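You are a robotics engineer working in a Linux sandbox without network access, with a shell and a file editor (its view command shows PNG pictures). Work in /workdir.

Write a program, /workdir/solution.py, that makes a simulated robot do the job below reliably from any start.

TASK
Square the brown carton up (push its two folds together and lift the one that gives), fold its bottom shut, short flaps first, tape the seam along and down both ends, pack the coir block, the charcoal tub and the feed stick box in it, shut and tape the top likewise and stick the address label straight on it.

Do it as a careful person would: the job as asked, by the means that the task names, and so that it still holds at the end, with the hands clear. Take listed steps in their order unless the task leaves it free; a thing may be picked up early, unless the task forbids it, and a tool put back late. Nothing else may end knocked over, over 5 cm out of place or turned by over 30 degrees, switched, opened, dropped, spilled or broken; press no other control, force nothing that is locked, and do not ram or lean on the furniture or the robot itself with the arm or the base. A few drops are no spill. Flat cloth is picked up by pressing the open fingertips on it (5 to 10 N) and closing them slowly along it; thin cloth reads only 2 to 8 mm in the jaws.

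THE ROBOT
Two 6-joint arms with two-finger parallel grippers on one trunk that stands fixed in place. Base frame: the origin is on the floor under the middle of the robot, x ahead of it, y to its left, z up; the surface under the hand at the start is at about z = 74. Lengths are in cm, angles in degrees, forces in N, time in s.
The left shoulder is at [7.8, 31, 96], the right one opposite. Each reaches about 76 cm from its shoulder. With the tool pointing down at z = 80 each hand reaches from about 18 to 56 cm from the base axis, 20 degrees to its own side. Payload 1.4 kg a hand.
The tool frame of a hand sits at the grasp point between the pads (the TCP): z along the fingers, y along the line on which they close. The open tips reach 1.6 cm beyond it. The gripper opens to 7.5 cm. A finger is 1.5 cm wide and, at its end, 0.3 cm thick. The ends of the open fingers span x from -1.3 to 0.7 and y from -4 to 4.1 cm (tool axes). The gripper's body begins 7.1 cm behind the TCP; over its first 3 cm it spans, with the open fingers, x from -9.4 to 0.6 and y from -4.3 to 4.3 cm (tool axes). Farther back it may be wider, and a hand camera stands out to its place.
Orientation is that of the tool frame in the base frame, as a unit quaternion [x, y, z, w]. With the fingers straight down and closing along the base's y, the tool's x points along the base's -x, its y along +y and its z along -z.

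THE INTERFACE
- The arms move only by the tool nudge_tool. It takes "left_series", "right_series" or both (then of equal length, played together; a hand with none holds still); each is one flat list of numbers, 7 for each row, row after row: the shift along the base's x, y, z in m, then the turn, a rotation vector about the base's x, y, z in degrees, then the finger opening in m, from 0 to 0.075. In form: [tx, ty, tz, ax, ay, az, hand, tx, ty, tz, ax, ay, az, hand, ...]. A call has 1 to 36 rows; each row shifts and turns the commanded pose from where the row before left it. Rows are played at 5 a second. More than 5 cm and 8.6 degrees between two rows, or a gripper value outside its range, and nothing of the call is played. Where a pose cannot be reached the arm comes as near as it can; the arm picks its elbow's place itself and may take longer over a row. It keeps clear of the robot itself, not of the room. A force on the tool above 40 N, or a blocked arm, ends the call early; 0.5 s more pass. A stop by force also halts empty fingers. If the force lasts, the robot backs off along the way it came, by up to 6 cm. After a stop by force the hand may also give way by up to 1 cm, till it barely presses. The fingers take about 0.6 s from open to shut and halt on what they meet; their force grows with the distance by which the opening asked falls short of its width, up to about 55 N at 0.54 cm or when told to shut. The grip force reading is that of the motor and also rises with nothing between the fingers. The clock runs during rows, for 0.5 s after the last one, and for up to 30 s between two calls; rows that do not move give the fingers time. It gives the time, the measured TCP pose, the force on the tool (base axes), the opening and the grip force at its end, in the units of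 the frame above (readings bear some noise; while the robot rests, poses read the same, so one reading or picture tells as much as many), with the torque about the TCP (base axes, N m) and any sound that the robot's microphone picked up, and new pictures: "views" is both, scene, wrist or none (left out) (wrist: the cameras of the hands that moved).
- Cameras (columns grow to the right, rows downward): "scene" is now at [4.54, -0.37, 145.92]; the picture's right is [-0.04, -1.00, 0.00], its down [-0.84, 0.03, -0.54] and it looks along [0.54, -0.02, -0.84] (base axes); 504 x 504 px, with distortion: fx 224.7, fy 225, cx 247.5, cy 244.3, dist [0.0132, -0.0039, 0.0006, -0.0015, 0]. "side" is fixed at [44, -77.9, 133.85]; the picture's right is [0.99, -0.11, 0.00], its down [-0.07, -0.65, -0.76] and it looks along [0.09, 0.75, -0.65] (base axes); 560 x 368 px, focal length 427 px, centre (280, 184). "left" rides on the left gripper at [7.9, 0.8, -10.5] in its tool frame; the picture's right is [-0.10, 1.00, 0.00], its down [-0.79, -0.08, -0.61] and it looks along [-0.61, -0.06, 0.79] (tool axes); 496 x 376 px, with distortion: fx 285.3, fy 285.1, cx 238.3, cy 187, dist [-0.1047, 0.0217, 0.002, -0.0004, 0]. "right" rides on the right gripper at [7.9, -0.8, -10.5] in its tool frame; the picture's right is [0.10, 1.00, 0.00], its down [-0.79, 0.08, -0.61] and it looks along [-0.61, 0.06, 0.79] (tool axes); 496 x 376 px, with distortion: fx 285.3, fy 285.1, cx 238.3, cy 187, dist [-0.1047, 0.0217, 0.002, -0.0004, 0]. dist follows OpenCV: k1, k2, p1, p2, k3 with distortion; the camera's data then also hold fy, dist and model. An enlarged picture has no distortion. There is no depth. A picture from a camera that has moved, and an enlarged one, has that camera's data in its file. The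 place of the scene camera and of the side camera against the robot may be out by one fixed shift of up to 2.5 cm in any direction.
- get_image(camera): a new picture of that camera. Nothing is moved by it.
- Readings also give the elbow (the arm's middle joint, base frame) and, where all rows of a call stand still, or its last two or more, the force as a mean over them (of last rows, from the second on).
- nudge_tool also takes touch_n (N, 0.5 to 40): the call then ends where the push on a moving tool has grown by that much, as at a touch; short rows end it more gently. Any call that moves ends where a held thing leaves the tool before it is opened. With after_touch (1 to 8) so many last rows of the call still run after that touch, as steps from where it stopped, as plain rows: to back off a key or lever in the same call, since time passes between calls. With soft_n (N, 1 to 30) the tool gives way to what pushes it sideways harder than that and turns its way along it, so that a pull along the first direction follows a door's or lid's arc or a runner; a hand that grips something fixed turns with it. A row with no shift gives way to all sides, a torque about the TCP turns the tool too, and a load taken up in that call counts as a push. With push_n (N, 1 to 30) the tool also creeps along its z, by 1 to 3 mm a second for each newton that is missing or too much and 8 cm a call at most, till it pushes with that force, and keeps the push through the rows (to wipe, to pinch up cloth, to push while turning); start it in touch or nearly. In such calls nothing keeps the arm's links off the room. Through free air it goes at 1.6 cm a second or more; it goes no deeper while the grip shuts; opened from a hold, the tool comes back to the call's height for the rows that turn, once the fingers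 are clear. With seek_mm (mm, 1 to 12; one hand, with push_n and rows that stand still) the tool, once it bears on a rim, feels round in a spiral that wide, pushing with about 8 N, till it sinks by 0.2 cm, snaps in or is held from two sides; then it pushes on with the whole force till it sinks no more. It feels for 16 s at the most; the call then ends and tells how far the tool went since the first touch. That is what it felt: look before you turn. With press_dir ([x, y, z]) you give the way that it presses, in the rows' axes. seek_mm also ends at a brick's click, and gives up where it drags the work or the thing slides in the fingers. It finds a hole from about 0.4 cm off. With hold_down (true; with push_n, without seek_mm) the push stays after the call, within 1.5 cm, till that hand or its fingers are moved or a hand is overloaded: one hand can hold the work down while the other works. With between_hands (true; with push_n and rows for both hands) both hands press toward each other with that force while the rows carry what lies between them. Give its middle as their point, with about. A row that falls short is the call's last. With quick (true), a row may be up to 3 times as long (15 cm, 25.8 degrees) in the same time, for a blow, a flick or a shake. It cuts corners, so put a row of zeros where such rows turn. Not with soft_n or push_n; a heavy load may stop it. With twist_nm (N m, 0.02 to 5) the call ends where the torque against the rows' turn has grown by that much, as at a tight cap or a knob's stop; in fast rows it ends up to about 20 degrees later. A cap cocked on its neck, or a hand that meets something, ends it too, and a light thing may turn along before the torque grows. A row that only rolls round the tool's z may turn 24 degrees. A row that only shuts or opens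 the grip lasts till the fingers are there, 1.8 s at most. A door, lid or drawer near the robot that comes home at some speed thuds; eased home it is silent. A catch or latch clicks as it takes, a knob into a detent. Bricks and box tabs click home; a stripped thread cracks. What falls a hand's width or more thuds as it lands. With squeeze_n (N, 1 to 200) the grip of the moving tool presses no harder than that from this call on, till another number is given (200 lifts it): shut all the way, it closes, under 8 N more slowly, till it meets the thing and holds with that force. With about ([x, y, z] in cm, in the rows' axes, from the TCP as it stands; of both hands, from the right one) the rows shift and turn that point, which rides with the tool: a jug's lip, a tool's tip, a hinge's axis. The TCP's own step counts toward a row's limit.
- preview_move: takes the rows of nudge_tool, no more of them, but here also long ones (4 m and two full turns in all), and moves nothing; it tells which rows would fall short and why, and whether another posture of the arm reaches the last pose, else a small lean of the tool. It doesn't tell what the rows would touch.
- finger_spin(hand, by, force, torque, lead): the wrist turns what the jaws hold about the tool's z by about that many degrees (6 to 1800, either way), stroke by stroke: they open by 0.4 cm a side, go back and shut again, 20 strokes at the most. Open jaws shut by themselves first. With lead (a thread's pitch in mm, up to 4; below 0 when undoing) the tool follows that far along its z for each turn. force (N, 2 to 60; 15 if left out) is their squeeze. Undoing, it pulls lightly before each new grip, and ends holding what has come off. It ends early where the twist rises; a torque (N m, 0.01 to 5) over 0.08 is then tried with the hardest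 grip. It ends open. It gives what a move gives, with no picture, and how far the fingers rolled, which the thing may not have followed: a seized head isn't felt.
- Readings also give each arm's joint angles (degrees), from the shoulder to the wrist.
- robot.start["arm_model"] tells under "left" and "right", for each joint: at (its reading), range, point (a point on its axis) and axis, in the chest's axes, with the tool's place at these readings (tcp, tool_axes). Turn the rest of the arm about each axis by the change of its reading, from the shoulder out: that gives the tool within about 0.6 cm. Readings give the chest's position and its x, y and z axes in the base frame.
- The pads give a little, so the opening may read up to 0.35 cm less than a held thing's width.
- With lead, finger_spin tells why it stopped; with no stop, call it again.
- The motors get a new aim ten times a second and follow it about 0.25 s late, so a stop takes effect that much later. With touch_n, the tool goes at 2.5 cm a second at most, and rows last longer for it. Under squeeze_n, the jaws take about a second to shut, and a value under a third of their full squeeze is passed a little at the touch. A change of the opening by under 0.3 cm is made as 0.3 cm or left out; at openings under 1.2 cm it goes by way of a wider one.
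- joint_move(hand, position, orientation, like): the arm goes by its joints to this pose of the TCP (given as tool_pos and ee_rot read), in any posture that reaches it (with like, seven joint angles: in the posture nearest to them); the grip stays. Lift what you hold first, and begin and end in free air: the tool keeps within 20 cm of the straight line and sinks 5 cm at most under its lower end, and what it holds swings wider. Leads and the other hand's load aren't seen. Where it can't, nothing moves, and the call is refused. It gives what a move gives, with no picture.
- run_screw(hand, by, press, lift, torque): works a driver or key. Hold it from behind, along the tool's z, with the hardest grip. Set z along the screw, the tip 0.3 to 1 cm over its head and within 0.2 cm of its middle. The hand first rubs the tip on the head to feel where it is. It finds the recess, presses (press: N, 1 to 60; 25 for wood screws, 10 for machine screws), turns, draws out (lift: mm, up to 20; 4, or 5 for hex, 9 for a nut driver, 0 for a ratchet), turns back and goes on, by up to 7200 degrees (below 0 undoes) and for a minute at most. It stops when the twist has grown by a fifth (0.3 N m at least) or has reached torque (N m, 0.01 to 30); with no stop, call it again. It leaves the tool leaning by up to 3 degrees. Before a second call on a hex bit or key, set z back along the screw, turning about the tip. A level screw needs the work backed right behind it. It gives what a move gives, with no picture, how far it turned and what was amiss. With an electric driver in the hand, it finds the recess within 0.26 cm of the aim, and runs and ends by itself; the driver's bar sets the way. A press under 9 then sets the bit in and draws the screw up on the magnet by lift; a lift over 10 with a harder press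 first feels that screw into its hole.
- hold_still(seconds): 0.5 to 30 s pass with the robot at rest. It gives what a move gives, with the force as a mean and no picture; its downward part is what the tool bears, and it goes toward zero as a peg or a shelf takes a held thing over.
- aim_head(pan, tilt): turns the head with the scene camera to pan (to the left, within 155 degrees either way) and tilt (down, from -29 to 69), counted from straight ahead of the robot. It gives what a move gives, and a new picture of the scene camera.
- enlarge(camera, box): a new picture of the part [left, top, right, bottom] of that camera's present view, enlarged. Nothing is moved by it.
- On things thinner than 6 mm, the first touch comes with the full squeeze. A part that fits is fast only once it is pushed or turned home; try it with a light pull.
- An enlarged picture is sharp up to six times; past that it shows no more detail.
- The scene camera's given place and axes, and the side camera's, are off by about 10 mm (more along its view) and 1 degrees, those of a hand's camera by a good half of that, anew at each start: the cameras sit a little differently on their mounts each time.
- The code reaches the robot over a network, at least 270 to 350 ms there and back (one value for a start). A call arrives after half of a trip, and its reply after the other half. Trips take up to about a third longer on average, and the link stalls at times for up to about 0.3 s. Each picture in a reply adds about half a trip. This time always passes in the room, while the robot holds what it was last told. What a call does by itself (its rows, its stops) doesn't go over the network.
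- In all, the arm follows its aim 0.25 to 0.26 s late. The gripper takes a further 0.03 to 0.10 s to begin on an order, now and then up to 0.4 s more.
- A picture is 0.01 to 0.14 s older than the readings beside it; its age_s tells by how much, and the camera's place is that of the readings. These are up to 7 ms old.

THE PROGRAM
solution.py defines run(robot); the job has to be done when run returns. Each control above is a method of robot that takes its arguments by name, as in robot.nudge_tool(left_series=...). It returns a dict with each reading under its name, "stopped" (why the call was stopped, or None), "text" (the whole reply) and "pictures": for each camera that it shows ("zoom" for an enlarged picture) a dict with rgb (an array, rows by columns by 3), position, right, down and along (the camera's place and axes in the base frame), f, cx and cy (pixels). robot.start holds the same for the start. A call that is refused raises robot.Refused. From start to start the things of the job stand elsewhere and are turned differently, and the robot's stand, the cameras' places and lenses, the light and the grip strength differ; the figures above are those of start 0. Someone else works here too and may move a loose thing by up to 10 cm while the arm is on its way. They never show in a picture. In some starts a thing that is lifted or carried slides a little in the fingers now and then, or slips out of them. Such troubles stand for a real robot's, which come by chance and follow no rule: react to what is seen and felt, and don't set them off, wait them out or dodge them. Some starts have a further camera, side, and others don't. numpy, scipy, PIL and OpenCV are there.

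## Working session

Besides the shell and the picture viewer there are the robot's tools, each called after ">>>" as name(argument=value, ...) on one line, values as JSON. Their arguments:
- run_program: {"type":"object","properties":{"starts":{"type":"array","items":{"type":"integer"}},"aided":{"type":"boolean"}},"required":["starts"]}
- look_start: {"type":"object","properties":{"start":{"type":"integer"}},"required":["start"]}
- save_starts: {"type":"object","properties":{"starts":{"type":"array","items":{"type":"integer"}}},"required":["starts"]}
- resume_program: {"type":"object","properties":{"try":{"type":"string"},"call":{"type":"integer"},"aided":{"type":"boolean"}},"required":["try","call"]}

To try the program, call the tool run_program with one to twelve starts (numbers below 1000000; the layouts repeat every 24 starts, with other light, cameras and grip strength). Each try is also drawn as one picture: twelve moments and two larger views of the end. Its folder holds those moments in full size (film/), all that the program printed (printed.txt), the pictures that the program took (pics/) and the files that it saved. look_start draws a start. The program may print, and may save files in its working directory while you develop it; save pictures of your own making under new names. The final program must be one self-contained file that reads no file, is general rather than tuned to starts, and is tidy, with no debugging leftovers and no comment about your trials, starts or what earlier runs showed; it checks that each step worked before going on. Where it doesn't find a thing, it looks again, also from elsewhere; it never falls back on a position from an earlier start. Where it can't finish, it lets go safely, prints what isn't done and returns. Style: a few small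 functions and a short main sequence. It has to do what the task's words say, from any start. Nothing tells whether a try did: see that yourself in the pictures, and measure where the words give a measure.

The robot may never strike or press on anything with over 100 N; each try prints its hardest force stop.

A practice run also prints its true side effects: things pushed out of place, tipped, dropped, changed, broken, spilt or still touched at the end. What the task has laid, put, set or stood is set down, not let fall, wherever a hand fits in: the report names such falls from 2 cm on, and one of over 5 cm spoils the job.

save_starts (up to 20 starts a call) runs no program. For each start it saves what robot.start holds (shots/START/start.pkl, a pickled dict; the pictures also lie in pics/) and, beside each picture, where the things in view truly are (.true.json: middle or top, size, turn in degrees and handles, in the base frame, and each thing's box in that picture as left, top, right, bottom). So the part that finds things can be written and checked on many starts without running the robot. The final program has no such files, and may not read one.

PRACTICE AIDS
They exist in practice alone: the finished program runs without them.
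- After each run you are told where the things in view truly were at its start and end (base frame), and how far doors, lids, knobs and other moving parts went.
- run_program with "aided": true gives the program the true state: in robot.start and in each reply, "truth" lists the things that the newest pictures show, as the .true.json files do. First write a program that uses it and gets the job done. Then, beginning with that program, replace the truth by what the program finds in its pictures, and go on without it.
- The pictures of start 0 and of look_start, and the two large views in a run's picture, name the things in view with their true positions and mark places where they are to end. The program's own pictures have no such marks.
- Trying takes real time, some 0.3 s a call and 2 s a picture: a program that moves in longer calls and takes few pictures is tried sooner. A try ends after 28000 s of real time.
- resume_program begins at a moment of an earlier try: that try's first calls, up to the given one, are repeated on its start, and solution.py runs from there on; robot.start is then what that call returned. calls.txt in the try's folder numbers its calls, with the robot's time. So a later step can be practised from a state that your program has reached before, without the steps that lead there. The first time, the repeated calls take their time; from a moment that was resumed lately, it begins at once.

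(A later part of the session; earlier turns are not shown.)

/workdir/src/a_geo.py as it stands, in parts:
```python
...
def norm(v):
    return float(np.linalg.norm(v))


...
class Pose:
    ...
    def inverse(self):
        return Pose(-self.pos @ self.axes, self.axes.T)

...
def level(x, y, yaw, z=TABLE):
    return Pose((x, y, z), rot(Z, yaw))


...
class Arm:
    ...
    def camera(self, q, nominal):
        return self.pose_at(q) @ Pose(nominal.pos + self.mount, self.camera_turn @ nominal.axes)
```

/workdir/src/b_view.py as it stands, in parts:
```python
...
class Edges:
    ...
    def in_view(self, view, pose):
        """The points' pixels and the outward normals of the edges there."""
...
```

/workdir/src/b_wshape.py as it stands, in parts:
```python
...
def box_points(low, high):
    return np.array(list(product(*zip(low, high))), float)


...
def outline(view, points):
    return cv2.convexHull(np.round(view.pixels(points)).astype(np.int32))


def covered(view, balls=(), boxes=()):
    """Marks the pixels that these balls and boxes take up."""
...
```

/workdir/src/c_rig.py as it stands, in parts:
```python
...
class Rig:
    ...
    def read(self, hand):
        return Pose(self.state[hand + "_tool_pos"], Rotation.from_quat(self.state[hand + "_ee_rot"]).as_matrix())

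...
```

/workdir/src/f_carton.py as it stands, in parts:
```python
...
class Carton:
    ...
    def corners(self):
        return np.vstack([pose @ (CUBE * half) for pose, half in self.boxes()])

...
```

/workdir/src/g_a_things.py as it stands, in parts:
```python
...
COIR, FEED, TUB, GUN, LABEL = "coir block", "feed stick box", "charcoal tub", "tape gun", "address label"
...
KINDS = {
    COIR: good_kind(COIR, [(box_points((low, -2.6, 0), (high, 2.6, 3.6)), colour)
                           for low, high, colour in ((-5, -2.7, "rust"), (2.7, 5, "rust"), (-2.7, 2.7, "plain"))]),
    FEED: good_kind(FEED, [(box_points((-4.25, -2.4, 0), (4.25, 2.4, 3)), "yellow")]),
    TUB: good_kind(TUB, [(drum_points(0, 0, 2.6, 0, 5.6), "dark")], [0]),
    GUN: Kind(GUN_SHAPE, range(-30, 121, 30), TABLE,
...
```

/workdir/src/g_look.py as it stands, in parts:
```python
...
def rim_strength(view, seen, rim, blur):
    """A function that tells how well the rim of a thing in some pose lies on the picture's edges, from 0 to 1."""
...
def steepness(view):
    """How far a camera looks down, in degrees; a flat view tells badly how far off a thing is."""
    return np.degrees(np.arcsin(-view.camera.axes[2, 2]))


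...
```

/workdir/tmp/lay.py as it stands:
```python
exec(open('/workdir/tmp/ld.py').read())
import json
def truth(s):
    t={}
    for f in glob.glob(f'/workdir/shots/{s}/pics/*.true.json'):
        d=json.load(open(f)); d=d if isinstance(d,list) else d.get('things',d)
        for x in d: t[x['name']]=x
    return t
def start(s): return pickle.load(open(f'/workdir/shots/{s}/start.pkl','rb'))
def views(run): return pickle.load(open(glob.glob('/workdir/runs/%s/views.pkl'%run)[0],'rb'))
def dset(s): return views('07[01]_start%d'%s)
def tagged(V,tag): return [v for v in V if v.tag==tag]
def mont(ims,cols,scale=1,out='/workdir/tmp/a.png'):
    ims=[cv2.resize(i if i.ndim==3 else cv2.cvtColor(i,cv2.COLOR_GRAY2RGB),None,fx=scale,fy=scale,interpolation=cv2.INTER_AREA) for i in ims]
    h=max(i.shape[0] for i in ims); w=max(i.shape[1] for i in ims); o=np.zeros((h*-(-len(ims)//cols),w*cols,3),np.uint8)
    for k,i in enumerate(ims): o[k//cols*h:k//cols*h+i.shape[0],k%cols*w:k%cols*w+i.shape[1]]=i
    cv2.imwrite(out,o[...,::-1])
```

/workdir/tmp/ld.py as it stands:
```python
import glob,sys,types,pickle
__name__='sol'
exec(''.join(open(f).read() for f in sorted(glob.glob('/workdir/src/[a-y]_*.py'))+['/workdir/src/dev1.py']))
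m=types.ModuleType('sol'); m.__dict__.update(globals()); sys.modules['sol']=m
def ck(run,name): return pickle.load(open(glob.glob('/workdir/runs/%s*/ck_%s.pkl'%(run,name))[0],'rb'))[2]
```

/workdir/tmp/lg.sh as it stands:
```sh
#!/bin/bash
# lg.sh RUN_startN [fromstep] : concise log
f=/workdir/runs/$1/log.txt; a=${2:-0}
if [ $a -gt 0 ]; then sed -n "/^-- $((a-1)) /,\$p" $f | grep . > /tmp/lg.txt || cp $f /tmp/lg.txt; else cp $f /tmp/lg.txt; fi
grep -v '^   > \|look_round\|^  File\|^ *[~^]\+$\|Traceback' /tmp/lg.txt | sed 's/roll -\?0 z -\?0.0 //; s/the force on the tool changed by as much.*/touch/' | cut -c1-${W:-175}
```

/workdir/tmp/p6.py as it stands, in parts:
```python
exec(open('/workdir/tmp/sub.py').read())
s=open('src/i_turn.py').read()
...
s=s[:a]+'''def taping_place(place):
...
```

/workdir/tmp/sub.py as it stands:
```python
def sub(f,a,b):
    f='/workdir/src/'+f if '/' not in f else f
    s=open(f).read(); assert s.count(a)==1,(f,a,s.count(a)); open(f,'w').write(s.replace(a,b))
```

```bash
cd /workdir && cat tmp/e.py; cat > tmp/t72.py <<'EOF'
exec(open('/workdir/tmp/lay.py').read())
V=views('088_start72')
vs=[v for v in V if 'pick_up' in v.tag]
for v in vs: print(v.tag, v.source, round(steepness(v),1), v.camera.pos.round(1))
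v=[v for v in vs if v.tag.startswith('10') or ' 10 ' in v.tag][0]
print(v.__dict__.keys())
before=level(68.4,-1.8,0)
at,normal=KINDS[TUB].rim.in_view(v,before)
im=v.rgb.copy()
for p in at: cv2.circle(im,(int(p[0]),int(p[1])),1,(255,0,0),-1)
print(at.min(0),at.max(0))
mont([im],1,2)
EOF
python tmp/t72.py
```

```text
def dry_hooks(g):
    st={'n':0}
    def seen(job): st['n']+=1; return st['n']>1
    g.update(tape_shows=lambda *a:(True,True),label_is_seen=seen,bear_down=lambda job,pose,a,f:job.rig.move({'left':job.press('left',pose,-Z*25)}),extra=lambda job:0)
_tis=tape_shows
def tape_shows(job,seam):
    r=_tis(job,seam); log('    tape seen',r); return r
_bd=bear_down
def bear_down(job,pose,asked,force):
    n=job.rig.robot.n; _bd(job,pose,asked,force); log('    bear',job.rig.robot.n-n,'calls',job.rig.force('left').round(0))
def extra(job):
    if _LAST<16: return
    seam=seam_frame(job.carton,TOP); S=job.space
    for h,s in SIDE.items():
        tgt=seam@vec(0,11.3*s,-5); B=S.boxes(); O=S.other(h)
        opts=[(seam@vec(a,(11.3+d)*s,z),k) for a in(-8,0,8) for d in(14,20,25) for z in(8,14,20) for k in range(0,360,30)]
        P=lambda o: looking_pose(h,o[0],tgt,heading(o[1]))
        try:
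            o=_best(opts,lambda o:[S.room(h,P(o),B,OPEN,O)],'look',lambda o:2-2*abs(unit(o[0]-tgt)@seam.axes[:,1]),3,2)
            S.travel(h,P(o),width=OPEN,rest=1); TAG[0]='end'; job.rig.look(h); job.park(h)
        except Failed as e: log('no look',e)

_roll=Strip.roll; _centre=Strip.centre
def _roll2(s,*p,**k):
    t=_roll(s,*p,**k); h=''.join(l for l in t.splitlines() if 'heard' in l); h=h.replace('heard:','').replace('rip','r').replace('snap','S').replace(' ','').replace(',','') or '.'
    s.txt=getattr(s,'txt','')+' '+h
    TRACE.append('      roll %s -> %s F%s %s'%(np.array(p[-1]).round(1),(s.aim.inverse()@(s.rig.pose('right')@(TAPING_GRIP.inverse()@ROLLER))).round(1),(s.rig.force('right')@s.seam.axes).round(0),h)); return t
def _centre2(s):
    a,b=s.aim.pos,s.seam.pos; _centre(s); d=(a-s.aim.pos)@s.seam.axes[:,0]; e=(s.seam.pos-b)@s.seam.axes[:,0]; s.txt+=(' [%+.1f'%d if d else ' [?')+('s%+.1f]'%e if abs(e)>.25 else ']'); TRACE.append('      centre %.2f'%d)
Strip.roll=_roll2; Strip.centre=_centre2
_cut=Strip.cut
def _cut2(s):
    s.txt+=' |'; _cut(s); log('    strip',s.txt)
Strip.cut=_cut2
_mv=Rig.move
def _mv2(s,ways,*a,**k):
    jam=_sys._getframe(1).f_code.co_name=='push_flaps' and k.get('rest')==4 and _sys._getframe(1).f_locals['force']==0
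    try: return _mv(s,ways,*a,**k)
    finally:
        if jam and not globals().get('DRY') and (s.state['stopped'] or max(norm(s.force(h)) for h in SIDE)>14):
            log('    JAM',[s.force(h).round(0) for h in SIDE]); t=TAG[0]; TAG[0]='jam'; s.zoom(around_point(JOB[0].carton.middle()+Z*5,14)); s.look('left'); s.look('right'); TAG[0]=t
Rig.move=_mv2
1 pick_up:1157 look. right 22.7 [ 29.1 -51.9  88.4]
6 pick_up:1157 look. right 62.1 [ 40.9 -64.   94.8]
6 pick_up:1162 look. right 62.1 [ 41. -64.  88.]
8 pick_up:1157 look. left 37.4 [38.9  3.3 92.2]
8 pick_up:1162 look. left 37.0 [39.   3.  85.3]
8 pick_up:1157 look. right 67.0 [52.  -2.8 95.8]
8 pick_up:1162 look. right 67.0 [52.4 -3.3 89.1]
9 pick_up:1157 look. left 29.7 [51.8 25.9 90.2]
9 pick_up:1157 look. right 72.2 [44.9  7.7 95.8]
9 pick_up:1162 look. right 71.9 [45.1  7.9 88.8]
10 pick_up:1157 look. right -2.4 [56.6 -6.5 85.6]
10 pick_up:1157 look. right -2.6 [56.3 -6.1 85.5]
10 pick_up:1157 look. right -2.5 [57.5 -8.5 85.3]
10 pick_up:1157 look. right -2.4 [56.9 -7.7 85.7]
10 pick_up:1157 look. right -2.9 [56.8 -7.1 85.6]
10 pick_up:1157 look. right -2.5 [56.9 -7.6 85.6]
dict_keys(['rgb', 'camera', 'focal', 'centre', 'dist', 'size', 'q', 'nominal', 'source', 'grey', 'truth', 'tag', 'call', 'prior', 'places', 'held', 'hands', 'balls'])
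[180.08   7.6 ] [297.21  63.09]
```

View /workdir/tmp/a.png

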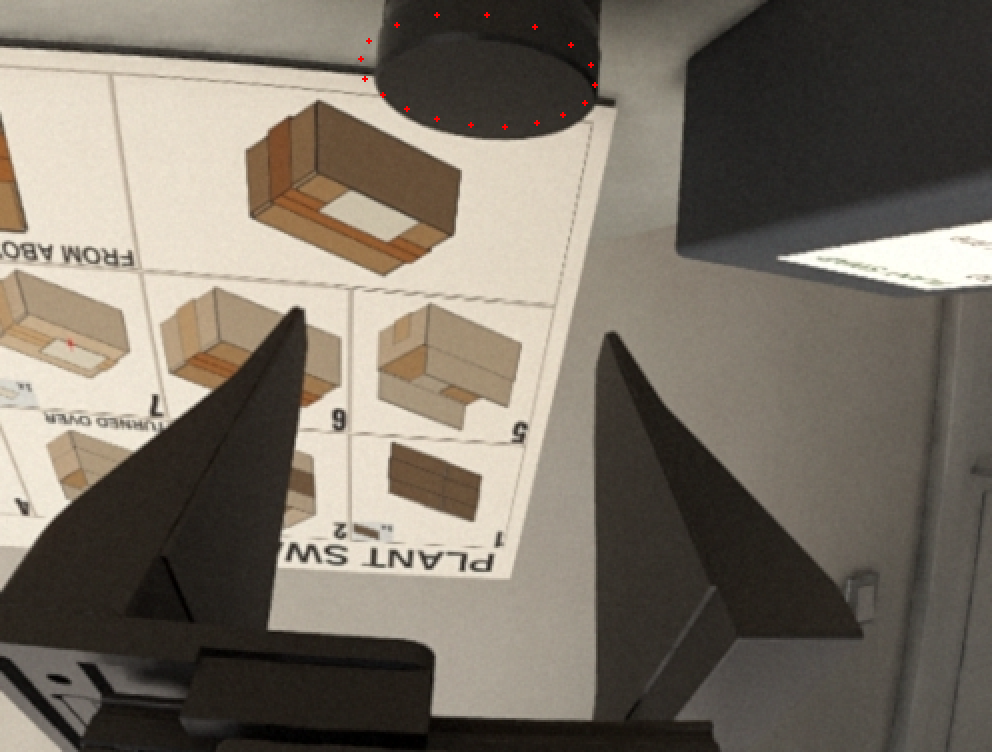

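```bash
cd /workdir && cat > tmp/t72.py <<'EOF'
exec(open('/workdir/tmp/lay.py').read())
class J:
    def __init__(s,v): s.v=v
    def hidden(s,view,point,carton=True):
        nearer = lambda at: norm(at - view.camera.pos) < norm(point - view.camera.pos) + 1
        return covered(view,[b for b in view.balls if nearer(b[:3])],[])
def la(view,kind,before):
    seen=np.uint8(~J(view).hidden(view,before.pos))
    per_cm, pose = view.focal[0] / norm(view.camera.pos - before.pos), before
    turn = 40 * (len(kind.yaws) > 1) / np.ptp(kind.rim.points, axis=0).max()
    for step, reach in ((0.4, 14), (0.2, 3), (0.08, 2)):
        strength = rim_strength(view, seen, kind.rim, max(1, 0.4 * step * per_cm))
        moves = step * np.array(list(product(range(-reach, reach + 1), range(-reach, reach + 1), {-2 * turn, 0, 2 * turn})))
        pose = max((pose @ level(*move, 0) for move in moves), key=lambda pose: strength(pose) - norm(pose.pos - before.pos) / 80)
        print('   ',step,(pose.pos-before.pos).round(2),round(strength(pose),2),round(strength(before),2))
    return pose,seen
V=views('088_start72')
ims=[]
for v in [v for v in V if v.tag.startswith('10 pick_up')][:3]:
    print(v.tag)
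    p,seen=la(v,KINDS[TUB],v.places[TUB])
    im=v.rgb.copy(); im[seen==0]//=2
    for q,c in ((v.places[TUB],(255,0,0)),(p,(0,255,0))):
        for a in KINDS[TUB].rim.in_view(v,q)[0]: cv2.circle(im,(int(a[0]),int(a[1])),1,c,-1)
    ims.append(im)
mont(ims,3,0.9)
EOF
python tmp/t72.py; sed -n 1,118p src/b_view.py
```

```text
10 pick_up:1157 look.
    0.4 [0.69 0.56 0.  ] 0.88 0.68
    0.2 [0.61 0.38 0.  ] 0.84 0.35
    0.08 [0.72 0.42 0.  ] 0.85 0.31
10 pick_up:1157 look.
    0.4 [0.54 0.18 0.  ] 0.87 0.7
    0.2 [0.62 0.36 0.  ] 0.89 0.39
    0.08 [0.7  0.33 0.  ] 0.89 0.35
10 pick_up:1157 look.
    0.4 [0.67 0.59 0.  ] 0.87 0.71
    0.2 [0.53 0.35 0.  ] 0.83 0.35
    0.08 [0.66 0.47 0.  ] 0.83 0.29
# ---------------------------------------------------------------- pictures

class View:
    """A picture together with the camera that took it."""

    def __init__(self, picture):
        self.rgb = np.asarray(picture["rgb"])
        axes = np.column_stack([picture["right"], picture["down"], picture["along"]])
        self.camera = Pose(picture["position"], Rotation.from_matrix(axes).as_matrix())
        self.focal = vec(picture["f"], picture.get("fy", picture["f"]))
        self.centre = vec(picture["cx"], picture["cy"])
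        self.dist = np.array(picture.get("dist", [0] * 5), float)
        self.size = vec(*self.rgb.shape[1::-1])

    def pixels(self, points):
        p = self.camera.inverse() @ points
        depth = np.maximum(p[..., 2], 0.5)
        x, y = np.clip(p[..., 0] / depth, -1.6, 1.6), np.clip(p[..., 1] / depth, -1.6, 1.6)
        k1, k2, p1, p2, _ = self.dist
        r2 = x * x + y * y
        gain = 1 + k1 * r2 + k2 * r2 * r2
        return self.centre + self.focal * np.stack([x * gain + 2 * p1 * x * y + p2 * (r2 + 2 * x * x),
                                                    y * gain + p1 * (r2 + 2 * y * y) + 2 * p2 * x * y], -1)

    def rays(self, pixels):
        flat = (np.asarray(pixels, float).reshape(-1, 1, 2) - self.centre) / self.focal
        flat = cv2.undistortPoints(flat, np.eye(3), self.dist)[:, 0]
        rays = np.column_stack([flat, np.ones(len(flat))]) @ self.camera.axes.T
        return rays.reshape(np.shape(pixels)[:-1] + (3,))

    def on_plane(self, pixels, point, normal=Z):
        rays, eye = self.rays(pixels), self.camera.pos
        return eye + rays * (np.dot(point - eye, normal) / (rays @ normal))[..., None]

    def shows(self, pixels, border=2):
        return ((pixels > border) & (pixels < self.size - 1 - border)).all(-1)

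    def warmth(self):
        """How much redder than blue each pixel is; card stands out from the table by this."""
        rgb = self.rgb.astype(np.float32)
        return cv2.GaussianBlur((rgb[..., 0] - rgb[..., 2]) / (rgb.sum(2) + 10), (0, 0), 0.7)


def sample(image, pixels, order=1):
    return map_coordinates(image, [pixels[..., 1], pixels[..., 0]], order=order, mode="nearest")


class Edges:
    """Points along the straight edges of a thing, each with the way out of the thing."""

    def __init__(self, segments, spacing=0.5):
        rows = [(a + (b - a) * part, unit(b - a), out)
                for a, b, out in (np.array(s, float) for s in segments)
                for part in np.linspace(0, 1, max(2, int(norm(b - a) / spacing)))]
        self.points, self.along, self.out = (np.array(column) for column in zip(*rows))

    def in_view(self, view, pose):
        """The points' pixels and the outward normals of the edges there."""
        at = view.pixels(pose @ self.points)
        normal = (view.pixels(pose @ (self.points + 0.1 * self.along)) - at)[:, ::-1] * (1, -1)
        normal /= np.linalg.norm(normal, axis=1, keepdims=True) + 1e-9
        outward = ((view.pixels(pose @ (self.points + 0.1 * self.out)) - at) * normal).sum(1)
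        return at, normal * np.sign(outward)[:, None]


class Match:
    """Where a picture shows the card's edges, looked for within `reach` pixels of where they should be."""

    def __init__(self, view, edges, pose, reach, shift=(0, 0)):
        at, normal = edges.in_view(view, pose)
        at = at + shift
        steps = np.arange(-reach - 1.5, reach + 1.6, 0.5)
        lines = at[:, None] + normal[:, None] * steps[:, None]
        warmth = sample(view.warmth(), lines)
        dark = cv2.dilate((view.rgb.max(2) < 0.45 * np.percentile(view.rgb, 80)).astype(np.uint8), np.ones((5, 5)))
        hidden = (sample(dark, lines, 0) > 0) | ~view.shows(lines)
        drop = (warmth[:, :-4] - warmth[:, 4:]) * ~(hidden[:, :-4] | hidden[:, 4:])
        drop *= warmth[:, 4:] < 0.6 * warmth[:, :-4] + 0.02
        best = drop[:, 1:-1].argmax(1) + 1
        before, peak, after = (drop[np.arange(len(at)), best + k] for k in (-1, 0, 1))
        offset = steps[best + 2] + 0.25 * (before - after) / np.minimum(before - 2 * peak + after, -1e-6)
        found = (peak > 0.035) & (before > 0) & (after > 0)
        self.view, self.points = view, edges.points[found]
        self.pixels, self.normal = (at + normal * offset[:, None])[found], normal[found]

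    def misfit(self, pose):
        return ((self.view.pixels(pose @ self.points) - self.pixels) * self.normal).sum(1)


def best_shift(view, edges, pose, reach):
    """The shift in the picture that lays the most of these edges on edges of card."""
    at, normal = edges.in_view(view, pose)
    warmth = cv2.GaussianBlur(view.warmth(), (0, 0), 2.5)
    grid = np.arange(-reach, reach + 1, 3.0)
    shifts = np.stack(np.meshgrid(grid, grid), -1).reshape(-1, 1, 2)
    drop = sample(warmth, at + shifts - 7 * normal) - sample(warmth, at + shifts + 7 * normal)
    return shifts[(np.clip(drop, -0.15, 0.15) * view.shows(at + shifts)).sum(1).argmax(), 0]


def fingertips(pictures):
    """The pixels of the two open fingertips, from hand pictures with bright things behind them."""
    bright = np.percentile([p.max(2) for p in pictures], 75, axis=0).astype(np.float32)
    bright = cv2.resize(bright, None, fx=4, fy=4, interpolation=cv2.INTER_CUBIC)
    rows = len(bright)
    limit = (np.percentile(bright[rows * 2 // 3:], 20) + np.median(bright[rows // 4:rows // 2])) / 2
    mask = cv2.morphologyEx((bright < limit).astype(np.uint8), cv2.MORPH_OPEN, np.ones((5, 5)))
    mask[:rows * 3 // 10] = 0
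    labels = cv2.connectedComponents(mask)[1]
    v, u = np.nonzero(labels == np.bincount(labels[rows * 3 // 4:].ravel(), minlength=2)[1:].argmax() + 1)
    pixels = (np.column_stack([u, v]) + 0.5) / 4 - 0.5
    tips = []
    for side in (-1, 1):
        half = pixels[(pixels[:, 0] - bright.shape[1] / 8) * side > 25]
        height = half @ vec(-0.3 * side, -1)
        tips.append(half[height > height.max() - 1].mean(0) if len(half) else (0, 0))
    return np.array(tips)
```

View /workdir/tmp/a.png

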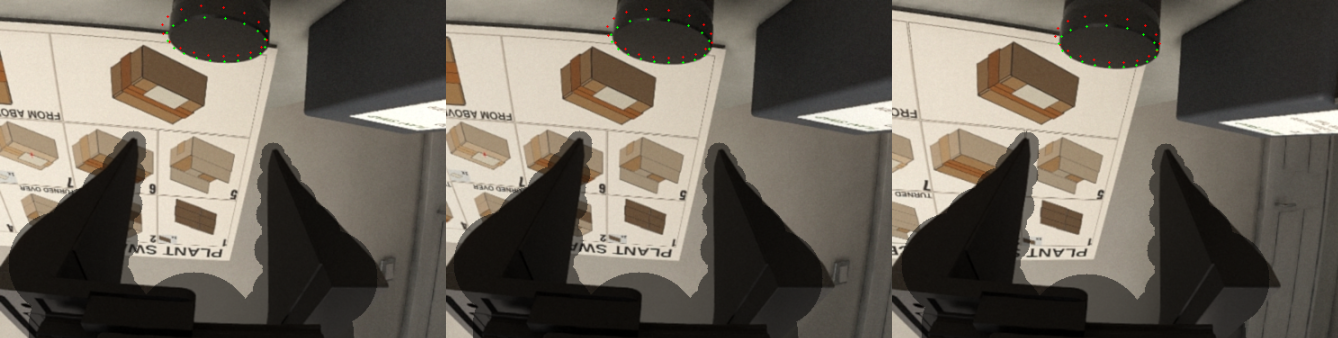

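```bash
cd /workdir && cat src/b_wshape.py; cat src/f_carton.py; grep -n "hidden\|covered" src/*.py
```

```text
# ---------------------------------------------------------------- finding things by colour and shape

# Red over green, green over blue and brightness, as logarithms, against the table's grey.
COLOURS = {"plain": [(0, 0, 0), (0, 0, -0.25)], "card": [(0.2, 0.28, -0.1), (0.22, 0.31, -0.7)],
           "rust": [(0.44, 0.44, -0.75), (0.39, 0.72, -0.3)], "yellow": [(0.15, 0.9, 0.05)],
           "green": [(-0.42, 0.26, -0.6)], "dark": [(-0.02, -0.05, -0.8)]}


def tints(rgb):
    red, green, blue = np.moveaxis(np.log(rgb.astype(np.float32) + 3), -1, 0)
    return np.stack([red - green, green - blue, green], -1)


def grey_tint(rgb):
    """The tint of the picture's bright, colourless parts."""
    pixels = rgb[::4, ::4].reshape(-1, 3)
    pixels = pixels[(pixels.max(1) < 250) & (pixels.max(1) > 0.6 * np.percentile(pixels.max(1), 90))]
    tint = tints(pixels if len(pixels) else rgb[0])
    strength = abs(tint[:, :2]).sum(1)
    return np.median(tint[strength <= np.percentile(strength, 40)], 0)


def box_points(low, high):
    return np.array(list(product(*zip(low, high))), float)


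def drum_points(x, y, radius, low, high):
    return np.array([vec(x, y, z) + radius * heading(a) for a in range(0, 360, 20) for z in (low, high)])


def outline(view, points):
    return cv2.convexHull(np.round(view.pixels(points)).astype(np.int32))


def covered(view, balls=(), boxes=()):
    """Marks the pixels that these balls and boxes take up."""
    mask = np.zeros(view.rgb.shape[:2], np.uint8)
    for ball in balls:
        depth = (view.camera.inverse() @ ball[:3])[2]
        if depth > ball[3] + 1.5:
            middle = tuple(int(value) for value in view.pixels(ball[:3]))
            cv2.circle(mask, middle, int(view.focal[0] * (1.15 * ball[3] + 0.4) / depth), 1, -1)
    for pose, half in boxes:
        cv2.fillConvexPoly(mask, outline(view, pose @ box_points(-half - 0.3, half + 0.3)), 1)
    return mask > 0


class Sight:
    """For each colour, how much each pixel of a picture speaks for it (1) or against it (-1)."""

    def __init__(self, view, hidden):
        self.view, self.seen = view, ~hidden
        tint = tints(cv2.GaussianBlur(view.rgb, (0, 0), 0.8)) - view.grey
        tint[..., 2] = tint[..., 2].clip(-0.85, 0.1)
        apart = {name: np.min([np.linalg.norm((tint - shade) * (1, 0.7, 0.3), axis=2) for shade in shades], 0)
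                 for name, shades in COLOURS.items()}
        self.evidence = {name: (np.min([apart[o] for o in apart if o != name], 0) - own).clip(-0.08, 0.08) / 0.08 * self.seen
                         for name, own in apart.items()}

    def paint(self, shape, pose):
        """The part of the picture that the shape takes up, and which of its parts lies at each pixel."""
        hulls = [outline(self.view, pose @ points) for points, _ in shape]
        corners = np.vstack(hulls)[:, 0]
        size = self.view.size.astype(int)
        low = np.clip(corners.min(0) - np.ptp(corners, axis=0) // 8, 0, size - 1)
        high = np.clip(corners.max(0) + np.ptp(corners, axis=0) // 8 + 1, low + 1, size)
        parts = np.zeros((high - low)[::-1], np.uint8)
        for number in np.argsort([-norm(pose @ points.mean(0) - self.view.camera.pos) for points, _ in shape]):
            cv2.fillConvexPoly(parts, hulls[number] - low.astype(np.int32), int(number) + 1)
        return np.s_[low[1]:high[1], low[0]:high[0]], parts

    def score(self, shape, pose):
        window, parts = self.paint(shape, pose)
        return sum(self.evidence[colour][window][parts == number + 1].sum() for number, (_, colour) in enumerate(shape))

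    def quality(self, shape, pose):
        """Near 1 if the shape is in plain view, filled with its colours, and its main colour ends at its outline."""
        window, parts = self.paint(shape, pose)
        shown = self.view.shows(self.view.pixels(pose @ np.vstack([points for points, _ in shape]))).mean()
        seen, area = self.seen[window], 1 + np.count_nonzero(parts) / max(shown, 0.1)
        rim = (cv2.dilate(parts, np.ones((1 + 2 * int(area ** 0.5 / 10),) * 2)) > 0) & (parts == 0) & seen
        spill = self.evidence[shape[0][1]][window][rim].clip(0).sum() / max(1, rim.sum())
        return 2 * self.score(shape, pose) / (np.count_nonzero(parts * seen) + area) - spill

    def refine(self, shape, place, step=1.0):
        """Climbs from (x, y, yaw, z) to where the shape fits best."""
        place, size = np.array(place, float), np.ptp(np.vstack([points for points, _ in shape]), axis=0).max()
        best = self.score(shape, level(*place))
        while step > 0.03:
            trials = [place + step * vec(x, y, 150 * turn / size, 0) for x, y, turn in (*np.eye(3), *-np.eye(3))]
            scores = [self.score(shape, level(*trial)) for trial in trials]
            if max(scores) > best:
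                place, best = trials[np.argmax(scores)], max(scores)
            else:
                step /= 2
        return level(*place)

    def find(self, shape, yaws, allowed, z=TABLE, least=0.35):
        """The shape's best fit among the patches of its main colour, or None."""
        main = np.vstack([points for points, colour in shape if colour == shape[0][1]])
        middle, size = (main.min(0) + main.max(0)) / 2, np.ptp(main, axis=0).max()
        pixels = np.argwhere(self.evidence[shape[0][1]][::3, ::3] > 0.3)[:, ::-1] * 3.0
        if not len(pixels):
            return None
        points = self.view.on_plane(pixels, Z * (z + middle[2]))[self.view.rays(pixels)[:, 2] < -0.15, :2]
        cells, counts = np.unique(np.round(points / (size / 4)), axis=0, return_counts=True)
        cells = np.unique(np.vstack([cells[counts > 3] + step for step in product((-1, 0, 1), repeat=2)]), axis=0)
        spots = [vec(*cell * size / 4, z) for cell in cells]
        places = [vec(*(spot - rot(Z, yaw) @ middle)[:2], yaw, z) for spot in spots if allowed(spot) for yaw in yaws]
        places.sort(key=lambda place: -self.quality(shape, level(*place)))
        poses = []
        while places and len(poses) < 8:
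            poses.append(self.refine(shape, places[0], size / 10))
            places = [place for place in places[1:] if norm(place[:2] - poses[-1].pos[:2]) > size / 2
                      or abs(wrap(place[2] - bearing(poses[-1].axes[:, 0]))) > 40 and len(poses) < 2]
        poses = [pose for pose in poses if allowed(pose @ middle) and self.quality(shape, pose) > least
                 and (len(yaws) == 1 or abs(wrap(bearing(pose.axes[:, 0]) - np.array(yaws))).min() < 30)]
        return max(poses, key=lambda pose: self.quality(shape, pose), default=None)

# ---------------------------------------------------------------- the carton

LENGTH, WIDTH, HEIGHT, CARD = 22.0, 15.0, 10.2, 0.3
LONG, SHORT = ("front", "back"), ("left", "right")
BOTTOM, TOP = -1, 1
CUBE = np.array([(x, y, z) for x in (-1, 1) for y in (-1, 1) for z in (-1, 1)])


class Carton:
    """Its own x runs from bottom to top, y from the right wall to the left one, z from the front wall to the back."""

    def __init__(self, pose, angle=2.0, flaps=None):
        self.pose, self.angle = pose, angle
        self.flaps = dict(flaps or {(wall, end): 0.0 for wall in LONG + SHORT for end in (BOTTOM, TOP)})

    def changed(self, pose=None, angle=None, flaps=()):
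        return Carton(pose or self.pose, self.angle if angle is None else angle, {**self.flaps, **dict(flaps)})

    def wall(self, name):
        """The middle of a wall's inner face, with x to the top and z outwards."""
        slant = WIDTH / 2 * vec(0, -cos(self.angle), sin(self.angle))
        across = vec(0, sin(self.angle), cos(self.angle))
        middle, out = {"front": (0 * Z, -Z), "back": (2 * slant, Z), "left": (slant + Y * LENGTH / 2, across),
                       "right": (slant - Y * LENGTH / 2, -across)}[name]
        return self.pose @ Pose(middle + Z * CARD, np.column_stack([X, cross(out, X), out]))

    def flap(self, name, end, angle=None):
        """The middle of a flap's crease, with x along the flap to its free edge and z outwards."""
        angle = self.flaps[name, end] if angle is None else angle
        crease = HEIGHT / 2 - (0.4 if name in SHORT else 0)
        return self.wall(name) @ placed(vec(end * crease, 0, CARD / 2), rot(Z, 90 - 90 * end) @ rot(Y, angle), Z * CARD / 2)

    def panels(self):
        panels = {}
        for name, span, depth in [(name, LENGTH, 7.6) for name in LONG] + [(name, WIDTH, 7.6) for name in SHORT]:
            height = HEIGHT / 2 - (0.4 if name in SHORT else 0)
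            panels[name] = self.wall(name) @ Pose(Z * CARD / 2), vec(height, (span + CARD) / 2, CARD / 2)
            for end in (BOTTOM, TOP):
                panels[name, end] = (self.flap(name, end) @ Pose((depth / 2, 0, CARD / 2)),
                                     vec(depth / 2, span / 2 - 0.35, CARD / 2))
        return panels

    def boxes(self, without=()):
        return [box for name, box in self.panels().items() if name not in without]

    def balls(self):
        grid = np.array(list(product(np.linspace(-1, 1, 3), np.linspace(-1, 1, 7), [0])))
        return np.vstack([carried(pose, np.column_stack([grid * half, grid[:, 2] + 0.3])) for pose, half in self.boxes()])

    def corners(self):
        return np.vstack([pose @ (CUBE * half) for pose, half in self.boxes()])

    def middle(self):
        return (self.wall("front").pos + self.wall("back").pos) / 2

    def moved(self, x, y, yaw, tip, lift=0.0):
        """The carton with its middle over (x, y), tipped away from the robot by `tip` degrees and resting on the table."""
        turned = self.changed(Pose(axes=rot(Z, yaw) @ rot(Y, tip)))
        shift = vec(x, y, TABLE + lift) - vec(*turned.middle()[:2], turned.corners()[:, 2].min())
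        return turned.changed(turned.pose + shift)

    def stance(self):
        """Where its middle is, how it is turned and how far it is tipped."""
        yaw = bearing(self.pose.axes[:, 1]) - 90
        up = rot(Z, -yaw) @ self.pose.axes[:, 2]
        return vec(*self.middle()[:2], yaw, wrap(np.degrees(np.arctan2(up[0], up[2])) - 135) + 135)
src/b_view.py:76:        hidden = (sample(dark, lines, 0) > 0) | ~view.shows(lines)
src/b_view.py:77:        drop = (warmth[:, :-4] - warmth[:, 4:]) * ~(hidden[:, :-4] | hidden[:, 4:])
src/b_wshape.py:37:def covered(view, balls=(), boxes=()):
src/b_wshape.py:53:    def __init__(self, view, hidden):
src/b_wshape.py:54:        self.view, self.seen = view, ~hidden
src/g_job.py:71:    def hidden(self, view, point, carton=True):
src/g_job.py:76:        return covered(view, [ball for ball in balls if nearer(ball[:3])], [box for box in boxes if nearer(box[0].pos)])
src/g_look.py:24:    return Sight(view, job.hidden(view, middle, kind is not FLAT)).find(kind.shape, kind.yaws, allowed, kind.z, least)
src/g_look.py:64:    seen = np.uint8(~job.hidden(view, before.pos, kind is not FLAT))
src/g_look.py:132:    sight = Sight(view, job.hidden(view, flat.pos, False))
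src/g_see.py:92:    sight = Sight(view, covered(view, balls, [box for name in (COIR, GUN) for box in job.space.things.get(name, [])]))
src/m_label.py:50:    sight = Sight(view, job.hidden(view, place.pos, False))
```

```bash
cd /workdir && python - <<'EOF'
exec(open('tmp/sub.py').read())
sub('src/b_wshape.py','''        cv2.fillConvexPoly(mask, outline(view, pose @ box_points(-half - 0.3, half + 0.3)), 1)
''','''        corners = pose @ box_points(-half - 0.3, half + 0.3)
        ahead = corners[(view.camera.inverse() @ corners)[:, 2] > 1.5]
        if len(ahead):
            cv2.fillConvexPoly(mask, outline(view, ahead), 1)
''')
EOF
tmp/lg.sh 088_start69 2 | head -70; cat src/a_geo.py | sed -n 100,210p
```

```text
-- 1 lay the tape gun ready done, call 78, t 216, real 424
    again P(53.5,-25.2,74.0;-0) P(53.3,-25.2,74.0;-2)
    again P(50.0,-25.5,74.0;-0) P(49.6,-25.2,74.0;-0)
    again P(50.0,-25.5,74.0;-0) P(49.6,-25.2,74.0;-0)
    saw C[ 51.8 -30.8   7.7   0. ] ang 2  q0.94  err [ 0.1 -0.6 -0.9 -1.5] ang +0 
Trouble: the carton did not stay square.
    again P(51.0,-23.5,74.0;9) P(50.9,-23.5,74.0;8)
    again P(50.1,-25.4,74.0;-3) P(49.8,-25.3,74.0;-4)
    again P(50.1,-25.4,74.0;-3) P(49.8,-25.3,74.0;-4)
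  !! #145 ease_open:1506 _mv2. ['stopped in row 4 (left hand): the force on the tool passed its limit at 40 N (the readings are from after the stop); the commanded pose is now
Trouble: a move was stopped in row 4 (left hand): the force on the tool passed its limit at 40 N (the readings are from after the stop).
    again P(53.5,-22.2,74.0;2) P(52.7,-22.7,74.0;3)
    again P(51.3,-24.7,74.0;-1) P(51.0,-24.5,74.0;-1)
    again P(51.3,-24.7,74.0;-1) P(51.0,-24.5,74.0;-1)
    saw C[ 51.7 -30.9  -2.3   0. ] ang 30  q0.93  err [ 0.2 -0.5 -0.5 -0.4] ang +0 
   no square the carton 30 [ 1.95  1.51  3.84  7.07 -1.21  0.75]
   no square the carton 15 [-1.86 -2.97 -0.69  2.9  -4.03 -3.5 ]
Trouble: found no way to square the carton.
    saw C[ 51.7 -30.9  -2.4   0. ] ang 30  q0.94  err [ 0.2 -0.5 -0.6 -0.4] ang -0 
   no square the carton 30 [ 1.98  1.53  3.86  7.08 -1.2   0.78]
   no square the carton 15 [-1.85 -2.96 -0.64  2.92 -4.   -3.49]
Trouble: found no way to square the carton.
    saw C[ 51.8 -30.9  -2.3   0. ] ang 30  q0.93  err [ 0.3 -0.5 -0.5 -0.4] ang -0 
   no square the carton 30 [ 1.94  1.49  3.82  7.04 -1.19  0.74]
   no square the carton 15 [-1.84 -2.95 -0.73  2.87 -4.04 -3.48]
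Trouble: found no way to square the carton.
    saw C[ 51.7 -30.9  -2.    0. ] ang 29  q0.94  err [ 0.2 -0.5 -0.2 -0.4] ang -1 
   no square the carton 30 [ 1.86  1.42  3.76  7.01 -1.24  0.67]
   no square the carton 15 [-1.89 -3.   -0.87  2.85 -4.12 -3.53]
Trouble: found no way to square the carton.
    elif not attempt(job,globals()[step.__name__],*args): raise Failed('gave up')
sol.Failed: gave up
    def inverse(self):
        return Pose(-self.pos @ self.axes, self.axes.T)

    def turned(self, matrix, about):
        return Pose(about + matrix @ (self.pos - about), matrix @ self.axes)

    def towards(self, other, part):
        turn = from_rotvec(rotvec(other.axes @ self.axes.T) * part)
        return Pose(self.pos + (other.pos - self.pos) * part, turn @ self.axes)

    def gap(self, other):
        return norm(other.pos - self.pos), norm(rotvec(other.axes @ self.axes.T))


def placed(point, axes, at):
    """The pose with these axes that puts its own point `at` on `point`."""
    return Pose(point - axes @ at, axes)


def level(x, y, yaw, z=TABLE):
    return Pose((x, y, z), rot(Z, yaw))


# ---------------------------------------------------------------- arm kinematics

JOINT_LOW = vec(-148, -88, 2, -88, -88, -118)
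JOINT_HIGH = vec(148, 118, 175, 88, 88, 118)
STIFFNESS = vec(160, 260, 170, 16, 16, 10.5)  # N m per radian
WRIST_TO_TCP = vec(4.4, 0, 16.63)
UPPER, FORE, FORE_BEND, WRIST = 26.4, 25.22, 13.76, 7.4
TIP = vec(0.2, 0, 1.6)
DOWN = tool_axes(-Z, -X)


def arm_base(hand):
    return vec(6, 30 * SIDE[hand], 96)


def arm_links(hand, q):
    """Shoulder, elbow, wrist joint, wrist centre and the tool pose for joint angles."""
    out, side = heading(q[0]), heading(q[0] + 90)
    upper, fore, last = (out * sin(a) + Z * cos(a) for a in (q[1], q[1] + q[2] - FORE_BEND, sum(q[1:4])))
    shoulder = arm_base(hand) + 2 * out
    elbow = shoulder + UPPER * upper
    joint = elbow + FORE * fore
    centre = joint + WRIST * last
    axes = np.column_stack([cross(side, last), side, last]) @ rot(X, q[4]) @ rot(Z, q[5])
    return shoulder, elbow, joint, centre, Pose(centre + axes @ WRIST_TO_TCP, axes)


def tool_pose(hand, q):
    return arm_links(hand, q)[4]


def joints_for(hand, pose):
    """Elbow-up joint angles for a tool pose, and how many degrees they keep from their limits."""
    centre = pose @ -WRIST_TO_TCP - arm_base(hand)
    out, side = heading(bearing(centre)), heading(bearing(centre) + 90)
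    z = pose.axes[:, 2]
    swing = -np.degrees(np.arcsin(np.clip(z @ side, -1, 1)))
    pitch = wrap(np.degrees(np.arctan2(z @ out, z[2])) - 135) + 135
    last = out * sin(pitch) + Z * cos(pitch)
    unrolled = np.column_stack([cross(side, last), side, last]) @ rot(X, swing)
    roll = bearing(pose.axes[:, 0] @ unrolled)
    joint = centre - WRIST * last - 2 * out
    reach = norm(joint)
    bend = np.arccos(np.clip((reach ** 2 - UPPER ** 2 - FORE ** 2) / (2 * UPPER * FORE), -1, 1))
    lift = np.degrees(np.arctan2(joint @ out, joint[2])
                      - np.arctan2(FORE * np.sin(bend), UPPER + FORE * np.cos(bend)))
    elbow = np.degrees(bend) + FORE_BEND
    q = vec(bearing(centre), lift, elbow, pitch - lift - elbow, swing, roll)
    return q, min((q - JOINT_LOW).min(), (JOINT_HIGH - q).min(), 4 * (UPPER + FORE - 0.5 - reach))


class Arm:
    """Converts between the poses that an arm's motors read and where its hand truly is."""

    def __init__(self, hand):
        self.hand = hand
        self.mount = np.zeros(3)
        self.set_errors(np.zeros(15))

    def set_errors(self, errors):
        self.errors, self.offsets = errors, errors[:6]
        self.base = Pose(errors[6:9]) @ Pose().turned(from_rotvec(errors[9:12]), arm_base(self.hand))
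        self.camera_turn = from_rotvec(errors[12:15])

    def pose_at(self, q):
        return self.base @ tool_pose(self.hand, q + self.offsets)

    def joints(self, pose):
        q, margin = joints_for(self.hand, self.base.inverse() @ pose)
        q = q - self.offsets
        return q, min(margin, (q - JOINT_LOW).min(), (JOINT_HIGH - q).min())

    def true(self, reading):
        return self.pose_at(joints_for(self.hand, reading)[0])

    def reading(self, pose):
        return tool_pose(self.hand, self.joints(pose)[0])

    def pressing(self, pose, force, at=TIP):
        """The pose to aim at so that the soft joints hold the tool at `pose`, its point `at` pushing with force."""
        q = self.joints(pose)[0]
        levers = np.array([self.pose_at(q + step) @ at - self.pose_at(q) @ at for step in 0.01 * np.eye(6)])
        return self.pose_at(q + np.degrees(np.degrees(levers @ force) / STIFFNESS))

    def camera(self, q, nominal):
        return self.pose_at(q) @ Pose(nominal.pos + self.mount, self.camera_turn @ nominal.axes)
```

```bash
cd /workdir && grep -n "ease_open" runs/088_start69/trace.txt | cut -c1-230 | head -70; ls runs/088_start69
```

```text
111:  #92 t267 ease_open:1495 trav. R tip[ 47.1 -53.   76.7] lag[0.1 0.1 0.1] F[-0.  1.  1.] w0.00
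113:  #93 t268 ease_open:1496 _mv2. R tip[ 47.  -53.1  75.5] lag[ 0.   0.1 -0. ] F[-4.  3.  2.] w0.00
115:  #94 t270 ease_open:1497 touc. R tip[ 47.  -53.   74.1] lag[0. 0. 0.] F[ 1. -0.  2.] w0.00
117:  #95 t272 ease_open:1497 touc. R tip[ 47.  -53.   74.2] lag[0. 0. 0.] F[ 3. -2.  2.] w0.00
120:  #97 t281 ease_open:1495 trav. L tip[ 36.1 -25.3  76.8] lag[0.1 0.1 0.2] F[ 0.  2. -1.] w0.00
122:  #98 t282 ease_open:1496 _mv2. L tip[ 36.  -25.4  75.6] lag[0.  0.  0.1] F[-1.  4.  1.] w0.00
124:  #99 t284 ease_open:1497 touc. L tip[ 36.  -25.4  75. ] lag[0. 0. 0.] F[  3. -10.  -3.] w0.00
126:  #100 t285 ease_open:1497 touc. L tip[ 36.  -25.4  74.7] lag[0. 0. 0.] F[ 0. -4. -1.] w0.00
128:  #101 t286 ease_open:1497 touc. L tip[ 36.  -25.4  74.6] lag[0. 0. 0.] F[ 1. -6. -1.] w0.00
131:  #103 t294 ease_open:1503 _mv2. L tip[ 37.8 -25.1  74.2] lag[ 2.5 -2.9  4.2] F[-4.  1. 22.] w0.00
133:  #104 t297 ease_open:1504 _mv2. R tip[ 46.8 -50.9  74.1] lag[ 0.5 -2.1 -0.1] F[-4. -6.  2.] w0.00 L tip[ 37.9 -25.4  74.4] lag[ 2.8 -1.8  4.1] F[-4.  4. 20.] w0.00
135:  #105 t301 ease_open:1506 _mv2. R tip[ 48.  -49.8  80.6] lag[ 1.3 -2.6 -0.4] F[ 4. -8. -3.] w0.00
137:  #106 t307 ease_open:1506 _mv2. R tip[ 46.9 -36.8  87.7] lag[-0.1  0.1 -0. ] F[ 3. -2.  0.] w0.00
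139:  #107 t311 ease_open:1507 _mv2. R tip[ 47.  -51.3  85.1] lag[0.1 0.  0.1] F[-3.  2. -0.] w0.00 L tip[ 38.5 -25.2  74.4] lag[ 3.2 -3.   4.4] F[-1. -0. 18.] w0.00
141:  #108 t315 ease_open:1508 _mv2. L tip[ 33.1 -25.5  79.4] lag[ 0.1 -0.1 -0.1] F[ 2. -4.  0.] w0.00
186:  #132 t381 ease_open:1495 trav. R tip[ 45.5 -52.9  76.6] lag[-0.1  0.1 -0.1] F[-5.  3.  1.] w0.00
188:  #133 t383 ease_open:1496 _mv2. R tip[ 45.5 -52.9  75.4] lag[-0.1 -0.  -0.1] F[-1. -1.  0.] w0.00
190:  #134 t385 ease_open:1497 touc. R tip[ 45.4 -52.8  74.2] lag[0. 0. 0.] F[ 2. -2.  0.] w0.00
192:  #135 t386 ease_open:1497 touc. R tip[ 45.4 -52.8  74.1] lag[0. 0. 0.] F[ 1. -1.  1.] w0.00
195:  #137 t394 ease_open:1495 trav. L tip[ 36.2 -24.6  76.8] lag[0.1 0.  0.2] F[-0.  4.  2.] w0.00
197:  #138 t395 ease_open:1496 _mv2. L tip[ 36.1 -24.7  75.6] lag[-0.  -0.1  0.1] F[-0. -0.  1.] w0.00
199:  #139 t397 ease_open:1497 touc. L tip[ 36.  -24.6  74.5] lag[0. 0. 0.] F[ 2. -4. -1.] w0.00
201:  #140 t398 ease_open:1497 touc. L tip[ 36.1 -24.7  74.5] lag[0. 0. 0.] F[ 1. -2.  0.] w0.00
204:  #142 t406 ease_open:1503 _mv2. L tip[ 37.9 -24.4  74.2] lag[ 2.6 -3.   4.3] F[-5.  1. 21.] w0.00
206:  #143 t409 ease_open:1504 _mv2. R tip[ 45.5 -50.9  74.1] lag[ 0.3 -2.3 -0. ] F[  3. -11.   2.] w0.00 L tip[ 37.9 -24.7  74.4] lag[ 2.9 -2.   4.1] F[-4.  5. 20.] w0.00
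208:  #144 t413 ease_open:1506 _mv2. R tip[ 46.9 -49.8  80.7] lag[ 1.3 -2.7 -0.3] F[ 2. -7. -4.] w0.00
210:  #145 t414 ease_open:1506 _mv2. R tip[ 46.9 -48.7  81.8] lag[0. 0. 0.] F[ 4. -2.  0.] w0.00
212:  !! #145 ease_open:1506 _mv2. ['stopped in row 4 (left hand): the force on the tool passed its limit at 40 N (the readings are from after the stop); the commanded pose is now the measured one']
257:  #167 t476 ease_open:1495 trav. R tip[ 47.9 -52.3  76.8] lag[0.  0.  0.1] F[-6.  4.  1.] w0.00
259:  #168 t477 ease_open:1496 _mv2. R tip[ 48.  -52.3  75.6] lag[0.1 0.  0.1] F[-1. -0.  1.] w0.00
261:  #169 t480 ease_open:1497 touc. R tip[ 47.9 -52.2  74.1] lag[0. 0. 0.] F[ 3. -2.  2.] w0.00
263:  #170 t481 ease_open:1497 touc. R tip[ 47.9 -52.3  74.2] lag[0. 0. 0.] F[ 2. -1.  1.] w0.00
266:  #172 t489 ease_open:1495 trav. L tip[ 37.5 -24.6  76.5] lag[ 0.1 -0.2 -0.1] F[-4.  9.  2.] w0.00
268:  #173 t490 ease_open:1496 _mv2. L tip[ 37.3 -24.6  75.6] lag[-0.  -0.2  0.1] F[ 1. -1.  1.] w0.00
270:  #174 t492 ease_open:1497 touc. L tip[ 37.4 -24.4  74.2] lag[0. 0. 0.] F[-1. -0.  1.] w0.00
272:  #175 t494 ease_open:1497 touc. L tip[ 37.3 -24.4  74.2] lag[0. 0. 0.] F[ 2. -4. -0.] w0.00
275:  #177 t501 ease_open:1503 _mv2. L tip[ 39.  -24.3  73.6] lag[ 2.5 -3.2  4. ] F[-3. -2. 20.] w0.00
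277:  #178 t504 ease_open:1504 _mv2. R tip[ 47.7 -50.1  74.1] lag[ 0.4 -2.2 -0.1] F[-2. -6.  4.] w0.00 L tip[ 38.9 -24.6  73.7] lag[ 2.7 -2.   3.7] F[-3.  4. 19.] w0.00
279:  #179 t508 ease_open:1506 _mv2. R tip[ 48.2 -48.4  80.7] lag[ 0.5 -2.  -0.3] F[ 1. -6. -1.] w0.00
281:  #180 t514 ease_open:1506 _mv2. R tip[ 48.7 -36.9  87.7] lag[ 0.5 -0.8  0. ] F[ 3. -2.  2.] w0.00
283:  #181 t518 ease_open:1507 _mv2. R tip[ 48.  -50.5  85.1] lag[0.1 0.  0.1] F[-6.  4. -1.] w0.00 L tip[ 39.1 -24.3  73.6] lag[ 2.6 -3.1  4. ] F[-4. -1. 20.] w0.00
285:  #182 t522 ease_open:1508 _mv2. L tip[ 34.3 -24.5  78.8] lag[-0.  -0.1 -0.3] F[ 2. -3. -1.] w0.00
calls.txt
ck_0.pkl
ck_1.pkl
film
film.png
log.txt
pics
printed.txt
solution.py
trace.txt
views.pkl
```

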